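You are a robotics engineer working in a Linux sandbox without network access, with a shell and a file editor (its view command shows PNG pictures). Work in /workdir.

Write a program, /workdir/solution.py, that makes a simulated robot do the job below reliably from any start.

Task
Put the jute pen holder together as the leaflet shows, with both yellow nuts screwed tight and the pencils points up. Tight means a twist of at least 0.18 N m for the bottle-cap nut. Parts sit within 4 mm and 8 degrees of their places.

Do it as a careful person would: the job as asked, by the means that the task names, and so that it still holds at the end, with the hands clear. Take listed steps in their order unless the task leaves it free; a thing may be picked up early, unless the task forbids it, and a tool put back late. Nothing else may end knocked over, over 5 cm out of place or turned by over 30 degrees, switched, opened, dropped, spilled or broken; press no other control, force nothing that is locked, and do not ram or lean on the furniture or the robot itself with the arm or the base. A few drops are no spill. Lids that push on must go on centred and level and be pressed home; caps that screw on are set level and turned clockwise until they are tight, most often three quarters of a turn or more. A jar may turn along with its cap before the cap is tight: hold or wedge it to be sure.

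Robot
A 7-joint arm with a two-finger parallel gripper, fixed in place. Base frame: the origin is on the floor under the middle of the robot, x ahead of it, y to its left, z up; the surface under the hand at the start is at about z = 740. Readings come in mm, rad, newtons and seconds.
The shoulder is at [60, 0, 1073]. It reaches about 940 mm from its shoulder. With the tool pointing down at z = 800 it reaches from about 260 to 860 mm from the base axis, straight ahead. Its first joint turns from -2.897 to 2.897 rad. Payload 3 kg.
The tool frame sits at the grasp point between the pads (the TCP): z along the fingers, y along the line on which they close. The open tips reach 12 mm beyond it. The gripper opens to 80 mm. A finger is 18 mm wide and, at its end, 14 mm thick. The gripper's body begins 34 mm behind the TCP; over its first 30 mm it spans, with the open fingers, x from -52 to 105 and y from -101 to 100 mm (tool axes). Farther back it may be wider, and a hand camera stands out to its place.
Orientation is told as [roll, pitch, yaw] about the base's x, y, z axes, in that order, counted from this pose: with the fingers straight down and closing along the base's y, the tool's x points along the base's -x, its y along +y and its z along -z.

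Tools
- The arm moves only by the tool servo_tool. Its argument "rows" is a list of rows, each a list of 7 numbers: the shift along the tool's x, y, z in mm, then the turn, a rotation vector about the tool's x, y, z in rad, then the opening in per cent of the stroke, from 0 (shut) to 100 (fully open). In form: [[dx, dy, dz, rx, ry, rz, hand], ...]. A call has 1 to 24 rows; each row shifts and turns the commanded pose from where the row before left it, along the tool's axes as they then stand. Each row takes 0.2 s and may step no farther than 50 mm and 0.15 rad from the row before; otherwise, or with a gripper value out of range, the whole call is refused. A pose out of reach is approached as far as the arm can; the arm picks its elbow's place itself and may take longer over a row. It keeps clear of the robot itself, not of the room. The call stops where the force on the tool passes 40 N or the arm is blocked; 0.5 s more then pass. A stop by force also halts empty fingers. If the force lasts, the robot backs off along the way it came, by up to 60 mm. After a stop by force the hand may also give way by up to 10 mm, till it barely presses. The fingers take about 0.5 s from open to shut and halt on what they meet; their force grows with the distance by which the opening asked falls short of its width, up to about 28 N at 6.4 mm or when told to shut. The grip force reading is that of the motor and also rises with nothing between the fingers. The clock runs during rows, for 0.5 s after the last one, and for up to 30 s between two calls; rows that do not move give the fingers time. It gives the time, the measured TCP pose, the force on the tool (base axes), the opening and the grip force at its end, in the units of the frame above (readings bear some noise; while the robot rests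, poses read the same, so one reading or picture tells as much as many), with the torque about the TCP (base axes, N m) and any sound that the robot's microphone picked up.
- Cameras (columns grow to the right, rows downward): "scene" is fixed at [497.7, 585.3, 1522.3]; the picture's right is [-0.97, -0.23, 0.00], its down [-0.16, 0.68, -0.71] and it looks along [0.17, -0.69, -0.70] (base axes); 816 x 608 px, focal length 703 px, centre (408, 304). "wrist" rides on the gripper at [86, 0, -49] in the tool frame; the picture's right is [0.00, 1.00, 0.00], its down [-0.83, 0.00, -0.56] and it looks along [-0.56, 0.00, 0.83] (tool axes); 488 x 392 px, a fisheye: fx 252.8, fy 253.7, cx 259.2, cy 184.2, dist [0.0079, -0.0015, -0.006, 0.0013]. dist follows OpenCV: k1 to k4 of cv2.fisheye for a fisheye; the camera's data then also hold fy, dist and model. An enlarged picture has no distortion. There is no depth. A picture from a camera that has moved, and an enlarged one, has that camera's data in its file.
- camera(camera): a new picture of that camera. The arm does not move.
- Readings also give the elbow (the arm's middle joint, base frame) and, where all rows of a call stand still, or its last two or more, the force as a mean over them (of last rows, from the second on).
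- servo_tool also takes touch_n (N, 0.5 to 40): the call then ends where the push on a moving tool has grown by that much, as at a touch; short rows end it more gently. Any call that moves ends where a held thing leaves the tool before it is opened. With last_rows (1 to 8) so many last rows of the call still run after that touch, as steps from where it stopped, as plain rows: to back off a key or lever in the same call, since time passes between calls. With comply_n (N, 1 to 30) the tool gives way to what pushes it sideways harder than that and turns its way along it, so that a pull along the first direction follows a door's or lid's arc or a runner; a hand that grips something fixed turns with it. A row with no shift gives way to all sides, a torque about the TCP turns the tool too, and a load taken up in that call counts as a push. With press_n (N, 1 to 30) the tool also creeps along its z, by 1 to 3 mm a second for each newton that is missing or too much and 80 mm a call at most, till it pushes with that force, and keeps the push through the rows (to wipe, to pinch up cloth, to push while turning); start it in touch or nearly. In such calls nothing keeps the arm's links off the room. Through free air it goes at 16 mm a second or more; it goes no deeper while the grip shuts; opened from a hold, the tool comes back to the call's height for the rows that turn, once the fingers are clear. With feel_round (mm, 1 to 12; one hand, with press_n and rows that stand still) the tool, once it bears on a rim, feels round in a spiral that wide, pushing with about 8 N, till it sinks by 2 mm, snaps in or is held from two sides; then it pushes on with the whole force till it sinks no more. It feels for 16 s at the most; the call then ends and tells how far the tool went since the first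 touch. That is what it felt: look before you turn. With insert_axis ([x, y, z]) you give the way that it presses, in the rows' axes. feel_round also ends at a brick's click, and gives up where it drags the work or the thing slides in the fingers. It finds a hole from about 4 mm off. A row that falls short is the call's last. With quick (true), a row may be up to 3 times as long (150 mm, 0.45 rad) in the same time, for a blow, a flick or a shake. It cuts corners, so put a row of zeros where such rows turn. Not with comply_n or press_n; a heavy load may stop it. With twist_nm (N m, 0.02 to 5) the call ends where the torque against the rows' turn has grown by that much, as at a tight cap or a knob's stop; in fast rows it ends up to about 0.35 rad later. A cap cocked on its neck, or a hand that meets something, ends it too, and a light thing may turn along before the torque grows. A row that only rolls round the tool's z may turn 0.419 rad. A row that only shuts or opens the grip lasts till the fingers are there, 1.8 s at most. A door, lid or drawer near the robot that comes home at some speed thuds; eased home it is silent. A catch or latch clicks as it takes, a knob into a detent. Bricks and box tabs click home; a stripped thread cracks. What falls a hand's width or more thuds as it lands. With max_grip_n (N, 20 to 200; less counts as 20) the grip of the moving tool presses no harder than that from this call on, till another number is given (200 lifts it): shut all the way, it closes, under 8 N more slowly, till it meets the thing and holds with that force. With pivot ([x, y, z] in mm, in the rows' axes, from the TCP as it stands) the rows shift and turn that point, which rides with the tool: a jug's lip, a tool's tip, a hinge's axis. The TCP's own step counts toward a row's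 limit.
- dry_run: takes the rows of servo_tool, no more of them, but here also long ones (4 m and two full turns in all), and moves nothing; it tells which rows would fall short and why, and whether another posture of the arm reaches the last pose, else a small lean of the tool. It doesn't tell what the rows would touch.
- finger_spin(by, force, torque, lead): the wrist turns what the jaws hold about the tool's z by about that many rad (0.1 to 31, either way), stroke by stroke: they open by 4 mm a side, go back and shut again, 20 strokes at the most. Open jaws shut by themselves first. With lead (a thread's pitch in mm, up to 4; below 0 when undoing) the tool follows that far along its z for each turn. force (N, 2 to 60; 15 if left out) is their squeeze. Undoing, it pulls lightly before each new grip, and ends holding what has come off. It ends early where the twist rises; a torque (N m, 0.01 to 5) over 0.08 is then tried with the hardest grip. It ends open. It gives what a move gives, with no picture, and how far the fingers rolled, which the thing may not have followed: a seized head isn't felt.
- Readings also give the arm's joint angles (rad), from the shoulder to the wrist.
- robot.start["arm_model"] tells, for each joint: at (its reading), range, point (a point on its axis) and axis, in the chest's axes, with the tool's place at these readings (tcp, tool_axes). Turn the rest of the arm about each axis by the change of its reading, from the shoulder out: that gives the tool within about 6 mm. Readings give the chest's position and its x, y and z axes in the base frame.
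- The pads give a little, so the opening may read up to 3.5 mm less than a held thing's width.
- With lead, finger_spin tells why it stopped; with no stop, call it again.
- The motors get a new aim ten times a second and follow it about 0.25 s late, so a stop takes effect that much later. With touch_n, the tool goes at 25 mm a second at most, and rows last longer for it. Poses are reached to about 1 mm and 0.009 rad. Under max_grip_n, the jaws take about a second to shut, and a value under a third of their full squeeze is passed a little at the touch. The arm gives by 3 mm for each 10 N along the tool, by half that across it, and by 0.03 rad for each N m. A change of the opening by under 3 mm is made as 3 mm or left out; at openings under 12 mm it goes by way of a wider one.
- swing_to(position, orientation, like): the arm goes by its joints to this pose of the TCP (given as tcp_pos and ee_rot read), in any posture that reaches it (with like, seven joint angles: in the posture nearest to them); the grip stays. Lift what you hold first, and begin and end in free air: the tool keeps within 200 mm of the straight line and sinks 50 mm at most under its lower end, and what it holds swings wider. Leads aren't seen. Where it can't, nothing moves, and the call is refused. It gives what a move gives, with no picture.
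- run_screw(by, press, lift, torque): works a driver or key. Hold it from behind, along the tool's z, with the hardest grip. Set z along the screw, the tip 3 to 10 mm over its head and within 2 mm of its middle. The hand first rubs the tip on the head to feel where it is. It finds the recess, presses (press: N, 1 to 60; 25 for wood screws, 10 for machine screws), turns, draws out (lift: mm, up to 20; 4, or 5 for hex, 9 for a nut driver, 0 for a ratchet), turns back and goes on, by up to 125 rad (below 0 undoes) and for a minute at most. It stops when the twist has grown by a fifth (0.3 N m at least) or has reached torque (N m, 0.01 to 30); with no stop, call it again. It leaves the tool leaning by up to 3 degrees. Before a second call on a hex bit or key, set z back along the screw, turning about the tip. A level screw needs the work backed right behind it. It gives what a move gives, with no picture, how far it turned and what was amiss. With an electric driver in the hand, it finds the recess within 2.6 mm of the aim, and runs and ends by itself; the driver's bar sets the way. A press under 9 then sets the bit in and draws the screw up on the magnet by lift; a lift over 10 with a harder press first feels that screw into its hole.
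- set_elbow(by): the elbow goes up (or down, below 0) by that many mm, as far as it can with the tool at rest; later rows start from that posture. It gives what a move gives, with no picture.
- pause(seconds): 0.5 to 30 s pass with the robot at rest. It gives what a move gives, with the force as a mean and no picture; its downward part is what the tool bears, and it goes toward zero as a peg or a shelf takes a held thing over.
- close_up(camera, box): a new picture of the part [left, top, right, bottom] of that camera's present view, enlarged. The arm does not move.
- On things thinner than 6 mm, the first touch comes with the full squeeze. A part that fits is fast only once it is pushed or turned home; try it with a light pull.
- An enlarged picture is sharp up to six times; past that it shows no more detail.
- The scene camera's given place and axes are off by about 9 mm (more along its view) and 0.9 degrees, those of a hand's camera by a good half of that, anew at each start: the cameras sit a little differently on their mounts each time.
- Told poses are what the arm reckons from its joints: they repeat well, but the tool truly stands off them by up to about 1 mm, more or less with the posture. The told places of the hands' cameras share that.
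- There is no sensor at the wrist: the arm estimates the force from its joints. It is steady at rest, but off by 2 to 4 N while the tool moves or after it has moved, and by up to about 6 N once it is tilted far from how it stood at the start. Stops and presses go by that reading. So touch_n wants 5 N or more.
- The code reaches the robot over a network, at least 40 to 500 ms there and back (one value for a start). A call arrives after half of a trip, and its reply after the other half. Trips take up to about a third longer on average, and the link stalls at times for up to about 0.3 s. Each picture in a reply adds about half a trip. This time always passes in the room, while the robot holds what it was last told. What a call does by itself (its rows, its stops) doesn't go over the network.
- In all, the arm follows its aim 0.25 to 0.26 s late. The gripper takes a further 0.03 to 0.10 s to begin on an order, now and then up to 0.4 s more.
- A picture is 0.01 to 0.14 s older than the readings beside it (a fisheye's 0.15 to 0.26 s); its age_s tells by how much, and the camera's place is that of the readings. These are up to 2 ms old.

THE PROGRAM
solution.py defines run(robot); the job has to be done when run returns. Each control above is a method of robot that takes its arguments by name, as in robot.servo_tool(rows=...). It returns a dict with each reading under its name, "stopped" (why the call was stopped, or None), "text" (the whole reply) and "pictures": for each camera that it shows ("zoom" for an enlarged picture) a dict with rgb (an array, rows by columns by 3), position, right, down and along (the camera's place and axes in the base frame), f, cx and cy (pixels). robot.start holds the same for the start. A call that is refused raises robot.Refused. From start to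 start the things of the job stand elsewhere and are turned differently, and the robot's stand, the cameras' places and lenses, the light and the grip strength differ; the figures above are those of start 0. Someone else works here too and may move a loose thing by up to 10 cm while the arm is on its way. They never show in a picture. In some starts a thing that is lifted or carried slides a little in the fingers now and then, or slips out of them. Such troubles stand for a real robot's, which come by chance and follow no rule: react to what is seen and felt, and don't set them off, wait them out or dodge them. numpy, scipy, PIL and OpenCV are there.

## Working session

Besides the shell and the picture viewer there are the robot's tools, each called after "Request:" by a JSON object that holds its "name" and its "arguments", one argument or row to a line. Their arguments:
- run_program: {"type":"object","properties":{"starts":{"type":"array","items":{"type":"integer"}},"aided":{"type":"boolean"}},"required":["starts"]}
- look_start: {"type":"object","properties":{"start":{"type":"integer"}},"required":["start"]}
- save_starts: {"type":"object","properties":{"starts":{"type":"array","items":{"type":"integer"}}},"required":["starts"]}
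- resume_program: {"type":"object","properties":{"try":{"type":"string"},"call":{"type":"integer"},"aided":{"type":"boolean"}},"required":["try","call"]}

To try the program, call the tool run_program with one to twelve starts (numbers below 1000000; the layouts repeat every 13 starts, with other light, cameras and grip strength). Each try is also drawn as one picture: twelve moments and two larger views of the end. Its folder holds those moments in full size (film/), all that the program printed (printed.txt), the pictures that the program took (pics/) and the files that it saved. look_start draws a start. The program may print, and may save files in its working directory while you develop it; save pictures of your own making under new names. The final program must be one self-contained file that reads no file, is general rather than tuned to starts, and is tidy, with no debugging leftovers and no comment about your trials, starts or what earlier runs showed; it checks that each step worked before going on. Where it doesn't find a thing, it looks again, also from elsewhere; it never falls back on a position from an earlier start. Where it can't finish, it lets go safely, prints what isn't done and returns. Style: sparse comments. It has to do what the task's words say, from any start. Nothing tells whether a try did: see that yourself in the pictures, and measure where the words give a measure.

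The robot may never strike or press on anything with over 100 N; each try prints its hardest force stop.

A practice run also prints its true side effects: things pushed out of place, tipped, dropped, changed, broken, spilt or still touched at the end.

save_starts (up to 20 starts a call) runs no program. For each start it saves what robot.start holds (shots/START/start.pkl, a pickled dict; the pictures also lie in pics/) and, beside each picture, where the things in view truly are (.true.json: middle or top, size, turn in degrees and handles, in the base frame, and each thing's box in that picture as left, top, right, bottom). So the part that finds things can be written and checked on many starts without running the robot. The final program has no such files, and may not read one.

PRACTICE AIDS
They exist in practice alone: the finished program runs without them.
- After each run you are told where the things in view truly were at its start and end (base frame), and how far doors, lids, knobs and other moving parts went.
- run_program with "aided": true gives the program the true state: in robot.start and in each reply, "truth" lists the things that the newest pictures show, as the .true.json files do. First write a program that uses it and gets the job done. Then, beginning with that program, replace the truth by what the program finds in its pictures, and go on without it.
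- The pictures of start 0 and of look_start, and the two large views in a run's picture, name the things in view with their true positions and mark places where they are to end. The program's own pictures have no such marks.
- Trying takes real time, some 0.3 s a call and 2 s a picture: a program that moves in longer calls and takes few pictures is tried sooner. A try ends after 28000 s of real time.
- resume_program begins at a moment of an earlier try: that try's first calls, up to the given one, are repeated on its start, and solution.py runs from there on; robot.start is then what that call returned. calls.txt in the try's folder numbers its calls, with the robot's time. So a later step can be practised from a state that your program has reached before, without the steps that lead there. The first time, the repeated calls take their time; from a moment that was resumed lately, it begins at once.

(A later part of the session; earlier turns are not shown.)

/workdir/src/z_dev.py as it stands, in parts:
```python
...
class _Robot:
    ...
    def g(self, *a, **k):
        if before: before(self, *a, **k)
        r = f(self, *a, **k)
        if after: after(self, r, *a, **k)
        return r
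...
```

View /workdir/v/a.png

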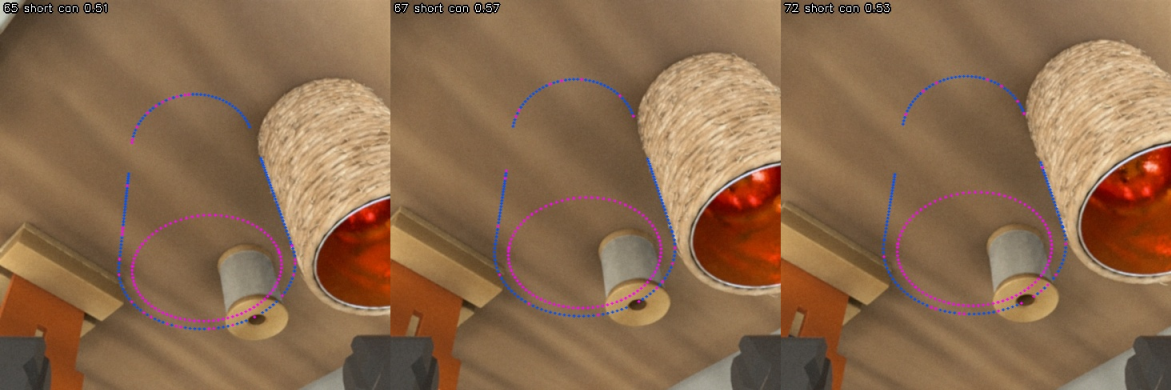

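```bash
cd /workdir && python - <<'E'
import glob,os,re
for r in ('017_start0','012_start1'):
    clk={int(m[0]):float(m[1]) for m in re.findall(r'\[\s*(\d+)\s+([\d.]+)\]',open(f'runs/{r}/log.txt').read())}
    fs=sorted(glob.glob(f'runs/{r}/state*.pkl')); t0=os.path.getmtime(fs[0]); last=None
    for f in fs:
        c=int(f[-8:-4]); cur=(c,clk[c],os.path.getmtime(f)-t0,len([g for g in glob.glob(f'runs/{r}/f0*.jpg') if int(g[-8:-4])<=c]))
        if last: print(r,c,'calls',cur[0]-last[0],'sim',round(cur[1]-last[1]),'real',round(cur[2]-last[2]),'pics',cur[3]-last[3])
        last=cur
E
sed -n '/STEP fit the nut/,$p' runs/017_start0/log.txt | grep -v "STATE\|  grip" | awk '/STEP fit the red bangle/{exit} 1' | cut -c1-150 | head -150
```

```text
017_start0 86 calls 25 sim 43 real 71 pics 5
017_start0 96 calls 10 sim 20 real 20 pics 1
017_start0 119 calls 23 sim 37 real 68 pics 5
017_start0 145 calls 26 sim 49 real 80 pics 5
017_start0 172 calls 27 sim 50 real 97 pics 5
017_start0 208 calls 36 sim 59 real 103 pics 9
017_start0 267 calls 59 sim 96 real 248 pics 11
017_start0 316 calls 49 sim 77 real 238 pics 10
017_start0 364 calls 48 sim 70 real 215 pics 11
017_start0 429 calls 65 sim 221 real 848 pics 2
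017_start0 460 calls 31 sim 50 real 94 pics 6
017_start0 534 calls 74 sim 227 real 856 pics 2
017_start0 561 calls 27 sim 49 real 69 pics 5
017_start0 588 calls 27 sim 46 real 78 pics 5
017_start0 615 calls 27 sim 56 real 82 pics 5
017_start0 642 calls 27 sim 45 real 71 pics 5
017_start0 669 calls 27 sim 47 real 142 pics 5
017_start0 704 calls 35 sim 67 real 121 pics 7
017_start0 740 calls 36 sim 75 real 166 pics 7
017_start0 773 calls 33 sim 69 real 134 pics 6
012_start1 86 calls 25 sim 128 real 64 pics 5
012_start1 112 calls 26 sim 33 real 67 pics 5
012_start1 138 calls 26 sim 36 real 64 pics 5
012_start1 165 calls 27 sim 40 real 72 pics 5
012_start1 213 calls 48 sim 60 real 130 pics 12
012_start1 229 calls 16 sim 28 real 46 pics 2
[ 208  379.9] === STEP fit the nut [105.  16.  60.]
[ 208  379.9]   plan c0.0+0.0 w30 at [ 0.  0. 11.] tilt -0 pick hd 146 roll -0 op 44 rm 25.0 slack 348
[ 213  387.9]     fit nut            sh 1.00 d [-1.6   0.4   0.31] deg [ 0.  0. -0.] 0.0s
[ 213  387.9]         truth err [ 0.14 -0.36  0.95] tilt 0 mine 0.0
[ 215  393.0]       move ok err [ 0.36 -0.14 -0.15] mrad [-2. -0.  1.] F [-0.8, 0.7, 2.5] touch
[ 218  397.8]   taken width 28.9
[ 218  397.8]   put seat [105.  16.  60.] c0.0 hd 120 op 38 rm 5.7 lift 0
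[ 220  401.4]     fit nut            sh 0.97 d [ 0.89 -0.02 -0.79] deg [-0.2 -1.2 -0. ] 0.0s
[ 220  401.4]         truth err [-0.67 -0.18  0.64] tilt 0 mine 1.4
[ 220  401.4]     fit base           sh 0.80 d [-0.44 -0.09 -0.12] deg [ 0. -0.  0.] 0.2s
[ 220  401.4]         truth err [ 0.51 -0.22  0.02] tilt 0 mine 0.0
[ 222  404.7]     fit nut            sh 0.96 d [ 0.43 -0.04 -0.27] deg [ 0.1  0.5 -0. ] 0.0s
[ 222  404.7]         truth err [-1.55  0.41  1.66] tilt 1 mine 0.6
[ 222  404.7]     fit base           sh 0.56 d [ 0.36 -0.09  0.26] deg [ 0. -0.  0.] 0.1s
[ 222  404.7]         truth err [ 0.85 -0.27  0.42] tilt 0 mine 0.0
[ 222  404.7]   sight (66, 'base') foot 81.8 offset [ 0.36 -0.09  0.  ]
[ 225  410.2]       move STOP err [ 0.31 -0.5   6.2 ] mrad [ 5. -1.  5.] F [0.6, 1.3, 1.8] touch
[ 227  412.0]     fit nut            sh 0.92 d [ 0.06  0.   -0.06] deg [0.1 0.5 0. ] 0.0s
[ 227  412.0]         truth err [-1.4  -0.06  1.18] tilt 1 mine 0.6
[ 227  412.0]     fit base           sh 0.55 d [0.25 0.14 0.4 ] deg [ 0. -0. -0.] 0.1s
[ 227  412.0]         truth err [ 0.79 -0.09  0.55] tilt 0 mine 0.0
[ 227  412.0]   sight (66, 'base') foot 74.8 offset [0.25 0.14 0.  ]
[ 230  417.9]       move STOP err [0.15 0.18 4.76] mrad [-3.  7.  5.] F [0.4, 0.9, 2.3] touch
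[ 232  419.7]     fit nut            sh 0.95 d [ 0.03 -0.01 -0.02] deg [ 0.1  0.4 -0. ] 0.0s
[ 232  419.7]         truth err [-1.36  0.8   1.34] tilt 1 mine 0.8
[ 232  419.7]     fit base           sh 0.61 d [0.24 0.21 0.33] deg [ 0. -0. -0.] 0.1s
[ 232  419.7]         truth err [ 0.77 -0.01  0.48] tilt 0 mine 0.0
[ 232  419.7]   sight (66, 'base') foot 74.7 offset [0.24 0.21 0.  ]
[ 235  425.4]       move STOP err [-0.16 -0.17  6.28] mrad [-0.  4.  3.] F [0.1, 1.5, 2.0] touch
[ 237  427.2]     fit nut            sh 0.96 d [ 0.    0.01 -0.02] deg [0.  0.4 0. ] 0.0s
[ 237  427.2]         truth err [-1.58 -0.23  1.44] tilt 1 mine 0.6
[ 237  427.2]     fit base           sh 0.61 d [0.13 0.1  0.33] deg [ 0. -0. -0.] 0.1s
[ 237  427.2]         truth err [ 0.67 -0.12  0.48] tilt 0 mine 0.0
[ 237  427.2]   sight (66, 'base') foot 74.8 offset [0.13 0.1  0.  ]
[ 240  433.2]       move STOP err [-0.57  0.11  0.2 ] mrad [-1. -4.  5.] F [0.3, 2.5, 2.2] touch
[ 242  435.2]     fit nut            sh 0.96 d [-0.16  0.   -0.01] deg [ 0.  -0.4  0. ] 0.0s
[ 242  435.2]         truth err [-1.27  0.75  1.69] tilt 0 mine 0.6
[ 242  435.2]     fit base           sh 0.42 d [-0.63  0.55  0.13] deg [0. 0. 0.] 0.1s
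[ 242  435.2]         truth err [0.86 0.36 0.27] tilt 0 mine 0.0
[ 242  435.2]   sight (66, 'base') foot 75.3 offset [-0.63  0.55  0.  ]
[ 245  440.9]       move STOP err [0.1  0.37 6.32] mrad [-0. -0. -0.] F [0.3, 2.6, 2.1] touch
[ 247  442.6]     fit nut            sh 0.96 d [ 0.01 -0.   -0.03] deg [ 0.   0.2 -0. ] 0.0s
[ 247  442.6]         truth err [-1.25 -0.04  1.51] tilt 1 mine 0.2
[ 247  442.6]     fit base           sh 0.42 d [-0.41  0.42  0.17] deg [0. 0. 0.] 0.1s
[ 247  442.6]         truth err [1.09 0.22 0.31] tilt 0 mine 0.0
[ 247  442.6]   sight (66, 'base') foot 74.7 offset [-0.41  0.42  0.  ]
[ 250  448.2]       move STOP err [0.1  0.13 6.44] mrad [ 0.  3. -0.] F [-0.7, 2.2, 2.3] touch
[ 252  449.9]     fit nut            sh 0.96 d [-0.03  0.    0.01] deg [-0.   0.1  0. ] 0.0s
[ 252  449.9]         truth err [-1.11  0.35  1.12] tilt 1 mine 0.2
[ 252  449.9]     fit base           sh 0.46 d [-0.43  0.33  0.11] deg [ 0. -0.  0.] 0.1s
[ 252  449.9]         truth err [1.06 0.14 0.26] tilt 0 mine 0.0
[ 252  449.9]   sight (66, 'base') foot 74.5 offset [-0.43  0.33  0.  ]
[ 255  455.8]       move STOP err [ 0.12 -0.4   6.33] mrad [-7. -0. -1.] F [-0.2, 2.0, 3.1] touch
[ 257  457.5]     fit nut            sh 0.95 d [ 0.    0.   -0.02] deg [-0.   0.2  0. ] 0.0s
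[ 257  457.5]         truth err [-0.84  0.14  1.08] tilt 1 mine 0.3
[ 257  457.5]     fit base           sh 0.53 d [-0.54  0.49  0.17] deg [ 0. -0.  0.] 0.1s
[ 257  457.5]         truth err [0.95 0.3  0.32] tilt 0 mine 0.0
[ 257  457.5]   sight (66, 'base') foot 74.7 offset [-0.54  0.49  0.  ]
[ 260  463.6]       move STOP err [-0.37  0.18  0.14] mrad [-5. -3.  5.] F [0.9, 1.8, 1.2] touch
[ 262  465.6]     fit nut            sh 0.97 d [ 0.07  0.   -0.04] deg [-0.1 -0.4  0. ] 0.0s
[ 262  465.6]         truth err [-1.95  0.26  1.17] tilt 0 mine 0.5
[ 262  465.6]     fit base           sh 0.44 d [-1.37  0.85 -0.33] deg [-0.  0.  0.] 0.1s
[ 262  465.6]         truth err [ 1.09 -0.33 -0.19] tilt 0 mine 0.0
[ 262  465.6]   sight (66, 'base') foot 75.7 offset [-1.37  0.85 -0.  ]
[ 265  471.4]       move STOP err [-0.46  0.09  6.18] mrad [ 4.  2. -4.] F [0.1, 1.7, 2.0] touch
[ 266  473.2] !!! SETBACK the nut does not pass the base
[ 267  476.2]       move ok err [-0.37 -0.2   0.22] mrad [0. 0. 0.] F [0.3, 0.7, 0.7] touch
[ 267  476.2] === STEP fit the nut [105.  16.  60.]
[ 267  476.2]   put seat [105.  16.  60.] c0.0 hd 120 op 38 rm 4.4 lift 0
[ 269  477.8]     fit nut            sh 0.95 d [ 0.04 -0.05 -0.08] deg [ 0.1  0.1 -0. ] 0.0s
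[ 269  477.8]         truth err [-1.57  0.6   1.72] tilt 0 mine 0.2
[ 269  477.8]     fit base           sh 0.74 d [-2.05  0.64 -0.06] deg [ 0. -0. -1.] 0.2s
[ 269  477.8]         truth err [ 0.47 -0.58  0.08] tilt 0 mine 0.0
[ 271  481.0]     fit nut            sh 0.96 d [-0.09  0.03  0.1 ] deg [ 0.  -0.1  0. ] 0.0s
[ 271  481.0]         truth err [-1.78  0.77  1.54] tilt 0 mine 0.4
[ 271  481.0]     fit base           sh 0.61 d [0.41 0.1  0.37] deg [ 0. -0. -0.] 0.1s
[ 271  481.0]         truth err [ 0.91 -0.49  0.53] tilt 0 mine 0.0
[ 271  481.0]   sight (66, 'base') foot 80.9 offset [0.41 0.1  0.  ]
[ 274  487.1]       move STOP err [-0.08 -0.62  5.66] mrad [-2. -1.  2.] F [-0.3, 0.7, 3.7] touch
[ 276  488.9]     fit nut            sh 0.97 d [-0.02  0.01  0.  ] deg [-0.1  0.3  0. ] 0.1s
[ 276  488.9]         truth err [-0.87  0.32  1.72] tilt 1 mine 0.2
[ 276  488.9]     fit base           sh 0.42 d [ 0.36 -0.37 -0.13] deg [ 0. -0.  0.] 0.1s
[ 276  488.9]         truth err [ 0.83 -0.93  0.03] tilt 0 mine 0.0
[ 276  488.9]   sight (66, 'base') foot 75.2 offset [ 0.36 -0.37 -0.  ]
[ 279  495.2]       move STOP err [-0.34  0.24  0.26] mrad [-1. -6. -6.] F [-0.1, 2.9, 0.7] touch
[ 281  497.1]     fit nut            sh 0.97 d [ 0.18  0.   -0.08] deg [-0.  -0.3  0. ] 0.0s
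[ 281  497.1]         truth err [-1.56  0.44  1.41] tilt 0 mine 0.6
[ 281  497.1]     fit base           sh 0.41 d [-0.12  0.37  0.31] deg [ 0. -0. -0.] 0.1s
[ 281  497.1]         truth err [ 0.37 -0.21  0.45] tilt 0 mine 0.0
[ 281  497.1]   sight (66, 'base') foot 74.8 offset [-0.12  0.37  0.  ]
[ 284  503.0]       move STOP err [-0.27  0.29  6.34] mrad [ 1.  0. -7.] F [-0.1, 0.9, 3.7] touch
[ 286  504.7]     fit nut            sh 0.97 d [-0.08  0.01  0.07] deg [ 0. -0.  0.] 0.0s
[ 286  504.7]         truth err [-1.24  0.13  1.22] tilt 1 mine 0.1
[ 286  504.7]     fit base           sh 0.52 d [-0.24 -0.01  0.27] deg [ 0. -0.  0.] 0.1s
[ 286  504.7]         truth err [ 0.23 -0.58  0.42] tilt 0 mine 0.0
[ 286  504.7]   sight (66, 'base') foot 74.8 offset [-0.24 -0.01  0.  ]
[ 289  510.9]       move STOP err [-0.    0.1   0.27] mrad [1. 0. 3.] F [-0.4, 1.0, 3.1] touch
[ 291  512.8]     fit nut            sh 0.96 d [ 0.05 -0.01 -0.06] deg [ 0.  -0.5 -0. ] 0.0s
[ 291  512.8]         truth err [-1.76 -0.05  1.75] tilt 0 mine 0.5
[ 291  512.8]     fit base           sh 0.44 d [-0.51  0.44  0.18] deg [ 0. -0.  0.] 0.1s
[ 291  512.8]         truth err [ 0.95 -0.11  0.33] tilt 0 mine 0.0
[ 291  512.8]   sight (66, 'base') foot 75.1 offset [-0.51  0.44  0.  ]
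[ 294  518.3]       move STOP err [ 0.27 -0.17  6.23] mrad [4. 1. 1.] F [-0.8, 0.8, 2.1] touch
[ 296  520.1]     fit nut            sh 0.97 d [-0.07 -0.01  0.03] deg [-0. -0. -0.] 0.0s
[ 296  520.1]         truth err [-1.17  0.11  1.21] tilt 1 mine 0.2
[ 296  520.1]     fit base           sh 0.43 d [-0.64  0.18  0.11] deg [-0.  0.  0.] 0.1s
[ 296  520.1]         truth err [ 0.83 -0.38  0.25] tilt 0 mine 0.0
[ 296  520.1]   sight (66, 'base') foot 74.7 offset [-0.64  0.18  0.  ]
[ 299  525.8]       move STOP err [-0.3  -0.42  6.3 ] mrad [5. 0. 1.] F [0.8, 0.3, 3.0] touch
[ 301  527.5]     fit nut            sh 0.95 d [ 0.06 -0.01 -0.07] deg [-0.   0.2 -0. ] 0.0s
[ 301  527.5]         truth err [-1.33  0.55  1.67] tilt 1 mine 0.4
[ 301  527.5]     fit base           sh 0.47 d [-0.3   0.43  0.16] deg [ 0. -0.  0.] 0.1s
[ 301  527.5]         truth err [ 1.16 -0.13  0.3 ] tilt 0 mine 0.0
[ 301  527.5]   sight (66, 'base') foot 74.9 offset [-0.3   0.43  0.  ]
[ 304  533.0]       move STOP err [-0.33  0.14  6.37] mrad [-4.  2.  1.] F [-0.5, 1.1, 1.5] touch
[ 306  534.7]     fit nut            sh 0.95 d [-0.06  0.01  0.  ] deg [0.  0.1 0. ] 0.0s
[ 306  534.7]         truth err [-1.46  0.27  1.06] tilt 1 mine 0.3
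[ 306  534.7]     fit base           sh 0.40 d [-0.61  0.43  0.15] deg [0. 0. 0.] 0.1s
[ 306  534.7]         truth err [ 0.85 -0.13  0.3 ] tilt 0 mine 0.0
[ 306  534.7]   sight (66, 'base') foot 74.4 offset [-0.61  0.43  0.  ]
[ 309  540.9]       move STOP err [-0.28  0.34  0.16] mrad [ -2.   2. -10.] F [1.0, 1.6, 1.9] touch
[ 311  542.8]     fit nut            sh 0.93 d [ 0.11 -0.01 -0.08] deg [ 0.  -0.5 -0. ] 0.0s
[ 311  542.8]         truth err [-1.54  0.07  1.39] tilt 0 mine 0.5
[ 311  542.8]     fit base           sh 0.33 d [-1.65  0.51 -0.57] deg [-0.  0.  0.] 0.1s
[ 311  542.8]         truth err [ 0.79 -0.04 -0.44] tilt 0 mine 0.0
[ 311  542.8]   sight (66, 'base') foot 75.0 offset [-1.65  0.51 -0.  ]
[ 314  548.6]       move STOP err [0.61 0.08 6.45] mrad [-0.  5.  1.] F [-0.5, 1.1, 2.5] touch
[ 315  550.3] !!! SETBACK the nut does not pass the base
[ 316  553.3]       move ok err [-1.22 -0.07 -0.43] mrad [0. 0. 0.] F [-0.2, 1.9, 1.0] touch
[ 316  553.3] === STEP fit the nut [105.  16.  60.]
[ 316  553.3]   put seat [105.  16.  60.] c0.0 hd 120 op 38 rm 4.1 lift 0
[ 318  554.8]     fit nut            sh 0.95 d [-0.28  0.04  0.13] deg [-0.2 -0.2  0. ] 0.0s
[ 318  554.8]         truth err [-1.    0.3   1.45] tilt 1 mine 0.5
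[ 318  554.8]     fit base           sh 0.74 d [-2.07  0.73 -0.18] deg [ 0. -0. -1.] 0.2s
[ 318  554.8]         truth err [ 0.42  0.16 -0.04] tilt 0 mine 0.0
[ 320  558.1]     fit nut            sh 0.97 d [ 0.13 -0.03 -0.01] deg [ 0.1  0.1 -0. ] 0.0s
[ 320  558.1]         truth err [-1.13  0.23  1.6 ] tilt 1 mine 0.4
[ 320  558.1]     fit base           sh 0.51 d [ 0.37 -0.29  0.19] deg [ 0. -0.  0.] 0.1s
[ 320  558.1]         truth err [ 0.75 -0.09  0.35] tilt 0 mine 0.0
[ 320  558.1]   sight (66, 'base') foot 80.9 offset [ 0.37 -0.29  0.  ]
[ 323  564.1]       move STOP err [ 0.09 -0.16  5.83] mrad [ 2.  0. -1.] F [0.2, 1.5, 2.4] touch
[ 325  565.8]     fit nut            sh 0.94 d [ 0.07  0.01 -0.06] deg [0.  0.1 0. ] 0.0s
[ 325  565.8]         truth err [-1.52  0.45  1.74] tilt 1 mine 0.2
[ 325  565.8]     fit base           sh 0.56 d [ 0.35 -0.11  0.31] deg [ 0. -0.  0.] 0.1s
[ 325  565.8]         truth err [0.76 0.07 0.47] tilt 0 mine 0.0
[ 325  565.8]   sight (66, 'base') foot 75.2 offset [ 0.35 -0.11  0.  ]
[ 328  571.5]       move STOP err [-0.2  -0.35  4.4 ] mrad [ 2.  2. -1.] F [0.1, 0.3, 1.6] touch
[ 330  573.3]     fit nut            sh 0.93 d [ 0.04 -0.   -0.03] deg [0.  0.1 0. ] 0.1s
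[ 330  573.3]         truth err [-1.74  0.75  1.2 ] tilt 1 mine 0.2
[ 330  573.3]     fit base           sh 0.62 d [ 0.18 -0.04  0.41] deg [ 0. -0. -0.] 0.1s
```

```bash
cd /workdir && ls && wc -l src/*.py && cat src/a_core.py src/b_view.py
```

```text
build.sh
cal.pkl
dev.py
exp0.py
exp1.py
exp2.py
ims.py
layouts.pkl
mont.py
pics
replay.py
runs
shots
solution.py
src
src_bak1
start0
sub.py
survey_load.py
survey_load2.py
t1.py
t_cal.py
t_cal2.py
t_clut.py
t_col.py
t_det.py
t_fing.py
t_map.py
t_plan.py
t_y.py
tab.py
v
x1.py
   165 src/a_core.py
    61 src/b_view.py
   140 src/c_solid.py
    82 src/d_parts.py
   212 src/e_fit.py
   120 src/f_arm.py
    77 src/g_chart.py
    66 src/g_world.py
   214 src/h_plan.py
    92 src/i_move.py
   293 src/j_scout.py
   417 src/k_job.py
   141 src/z_dev.py
  2080 total
"""Assembles the jute pen holder: cans, reels, yoke, nuts, bangles, dividers, pencils."""
import functools
import itertools

import cv2
import numpy as np
from scipy import ndimage
from scipy.spatial import cKDTree
from scipy.spatial.transform import Rotation

EX, EY, EZ = np.eye(3)
DOWN = np.diag([-1.0, 1.0, -1.0])
DEG = np.pi / 180


class Setback(Exception):
    """Something went wrong that another attempt may put right."""


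# ---------------------------------------------------------------- geometry

def unit(v):
    v = np.asarray(v, float)
    return v / np.maximum(np.linalg.norm(v, axis=-1, keepdims=True), 1e-12)


def wrap(angle):
    return (angle + np.pi) % (2 * np.pi) - np.pi


def rot(vector):
    x, y, z = vector
    angle = (x * x + y * y + z * z) ** 0.5
    if angle < 1e-12:
        return np.eye(3)
    k = np.array([[0, -z, y], [z, 0, -x], [-y, x, 0]]) / angle
    return np.eye(3) + np.sin(angle) * k + (1 - np.cos(angle)) * (k @ k)


def rotvec(matrix):
    return Rotation.from_matrix(matrix).as_rotvec()


def angle_between(a, b):
    return np.linalg.norm(rotvec(a.R.T @ b.R))


class Pose:
    def __init__(self, p=(0, 0, 0), R=None):
        self.p = np.array(p, float)
        self.R = np.eye(3) if R is None else np.array(R, float)

    def __mul__(self, other):
        return Pose(self.p + self.R @ other.p, self.R @ other.R)

    def __call__(self, points):
        return np.asarray(points, float) @ self.R.T + self.p

    def inv(self):
        return Pose(-self.R.T @ self.p, self.R.T)

    def moved(self, shift):
        return Pose(self.p + shift, self.R)

    def up(self, height):
        return self.moved(EZ * height)

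    def turned(self, angle, about):
        turn = rot(EZ * angle)
        return Pose(about + turn @ (self.p - about), turn @ self.R)

    def nudged(self, d):
        return self * Pose(d[:3], rot(d[3:6]))

    @property
    def yaw(self):
        return np.arctan2(self.R[1, 0], self.R[0, 0])

    @property
    def lean(self):
        return np.arccos(np.clip(abs(self.R[2, 2]), 0, 1))


def flat(x, y, z, yaw=0.0):
    return Pose((x, y, z), rot(EZ * yaw))


def tool_axes(yaw, tilt=0.0, roll=0.0):
    """Fingers down; a positive tilt lowers the camera's side."""
    return rot(EZ * yaw) @ rot(-EY * tilt) @ rot(EX * roll) @ DOWN


def reading_pose(reading):
    return Pose(reading["tcp_pos"], Rotation.from_euler("xyz", reading["ee_rot"]).as_matrix() @ DOWN)


# ---------------------------------------------------------------- kinematics

ARM_LENGTH, WRIST_OFFSET, WRIST_LENGTH = 719, 88, 207


class Kinematics:
    def __init__(self, start):
        model = start["arm_model"]
        chest = Pose(start["chest position"], np.array(start["chest axes"]).T)
        self.at = np.array(model["at"])
        self.range = np.array(model["range"])
        self.range[3, 0] = 0.45
        self.points = chest(model["point"])
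        self.axes = unit(np.array(model["axis"]) @ chest.R.T)
        self.tool = reading_pose(start)
        self.shoulder = self.points[0]

    def forward(self, q):
        """The tool's pose and each joint's point and axis."""
        R, t = np.eye(3), np.zeros(3)
        points, axes = np.empty((7, 3)), np.empty((7, 3))
        for i in range(7):
            points[i], axes[i] = R @ self.points[i] + t, R @ self.axes[i]
            turn = rot(self.axes[i] * (q[i] - self.at[i]))
            t = t + R @ (self.points[i] - turn @ self.points[i])
            R = R @ turn
        return Pose(t, R) * self.tool, points, axes

    def solve(self, goal, q, margin=0.04, steps=40):
        """Joint angles near q that reach the goal, or None."""
        q = np.array(q, float)
        low, high = self.range[:, 0] + margin, self.range[:, 1] - margin
        for _ in range(steps):
            pose, points, axes = self.forward(q)
            error = np.r_[(goal.p - pose.p) / 300, rotvec(goal.R @ pose.R.T)]
            if np.abs(error).max() < 1e-3:
                return q
            jacobian = np.vstack([np.cross(axes, pose.p - points).T / 300, axes.T])
            free = np.ones(7, bool)
            for _ in range(3):
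                part = jacobian * free
                step = part.T @ np.linalg.solve(part @ part.T + 1e-3 * np.eye(6), error)
                stuck = ((q <= low) & (step < 0)) | ((q >= high) & (step > 0))
                if not stuck.any():
                    break
                free &= ~stuck
            q = np.clip(q + step * min(1, 0.4 / max(np.abs(step).max(), 1e-9)), low, high)
        return None

    def azimuth(self, point):
        return np.arctan2(point[1] - self.shoulder[1], point[0] - self.shoulder[0])

    def slack(self, goal):
        """How much farther (mm) the arm could stretch at this pose."""
        x, y, z = goal.inv()(self.shoulder)
        return ARM_LENGTH - np.hypot(np.hypot(x, y) - WRIST_OFFSET, z + WRIST_LENGTH)

    def posture(self, goal):
        """Joint angles with the elbow up that reach the goal, or None."""
        if self.slack(goal) < 0:
            return None
        azimuth = self.azimuth(goal((0, 0, -WRIST_LENGTH)))
        roll = wrap(azimuth - np.arctan2(-goal.R[0, 1], goal.R[1, 1]) + 0.78) - 0.78
        return self.solve(goal, [azimuth, 0, 0, 2.1, 0, 1.0, np.clip(roll, -3.5, 1.95)])

    def strain(self, q):
        """Grows as a joint nears its limit."""
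        room = np.minimum(q - self.range[:, 0], self.range[:, 1] - q)
        return 8 * np.maximum(0, 0.25 - np.delete(room, 3)).sum()


# ---------------------------------------------------------------- pictures

class View:
    """A picture, the camera's told pose and, for the wrist camera, the tool's pose."""

    def __init__(self, picture, mount=None, width=None):
        self.rgb = np.asarray(picture["rgb"])[..., :3].astype(np.float32)
        u, _, vt = np.linalg.svd(np.array([picture["right"], picture["down"], picture["along"]]).T)
        self.told = Pose(picture["position"], u @ vt)
        self.camera = self.told
        self.tool = self.told * mount.inv() if mount else None
        self.width = width
        self.f = np.array([picture["f"], picture.get("fy", picture["f"])])
        self.centre = np.array([picture["cx"], picture["cy"]])
        self.dist = picture.get("dist") if picture.get("model") == "fisheye" else None

    def pixels(self, local):
        """Pixel coordinates of points given in the camera's axes."""
        if self.dist is None:
            xy = local[..., :2] / np.maximum(local[..., 2:], 1e-3)
        else:
            r = np.maximum(np.linalg.norm(local[..., :2], axis=-1, keepdims=True), 1e-9)
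            t = np.arctan2(r, local[..., 2:])
            xy = local[..., :2] / r * t * np.polyval([*self.dist[::-1], 1], t * t)
        return xy * self.f + self.centre - 0.5

    def project(self, points, camera=None):
        camera = camera or self.camera
        return self.pixels((np.asarray(points, float) - camera.p) @ camera.R)

    def rays(self, uv):
        """Directions of pixels in the camera's axes."""
        xy = (uv + 0.5 - self.centre) / self.f
        if self.dist is None:
            return unit(np.column_stack([xy, np.ones(len(xy))]))
        r = np.maximum(np.linalg.norm(xy, axis=1), 1e-9)
        t = np.linspace(0, 1.5, 200)
        t = np.interp(r, t * np.polyval([*self.dist[::-1], 1], t * t), t)
        return np.column_stack([xy / r[:, None] * np.sin(t)[:, None], np.cos(t)])

    def uncovered(self, things, spare=1):
        """Which pixels show none of these things."""
        h, w = self.rgb.shape[:2]
        uv = np.mgrid[1:h:3, 1:w:3][::-1]
        rays = self.rays(uv.reshape(2, -1).T)
        free = np.isinf(cast(things, self.camera.p, rays @ self.camera.R.T)[0]) & (rays[:, 2] > 0.5)
        free = ndimage.minimum_filter(free.reshape(uv.shape[1:]), 2 * spare + 1)
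        return cv2.resize(free.astype(np.uint8), (w, h), interpolation=cv2.INTER_NEAREST) > 0

    def inside(self, uv, border=1):
        h, w = self.rgb.shape[:2]
        u, v = uv[..., 0], uv[..., 1]
        return (u >= border) & (v >= border) & (u <= w - 1 - border) & (v <= h - 1 - border)

    def sample(self, uv, image=None):
        image = self.rgb if image is None else image
        grid = np.clip(uv, -1e4, 1e4).astype(np.float32).reshape(-1, uv.shape[-2], 2)
        out = cv2.remap(image, grid, None, cv2.INTER_LINEAR, borderMode=cv2.BORDER_REPLICATE)
        return out.reshape(uv.shape[:-1] + image.shape[2:])
```

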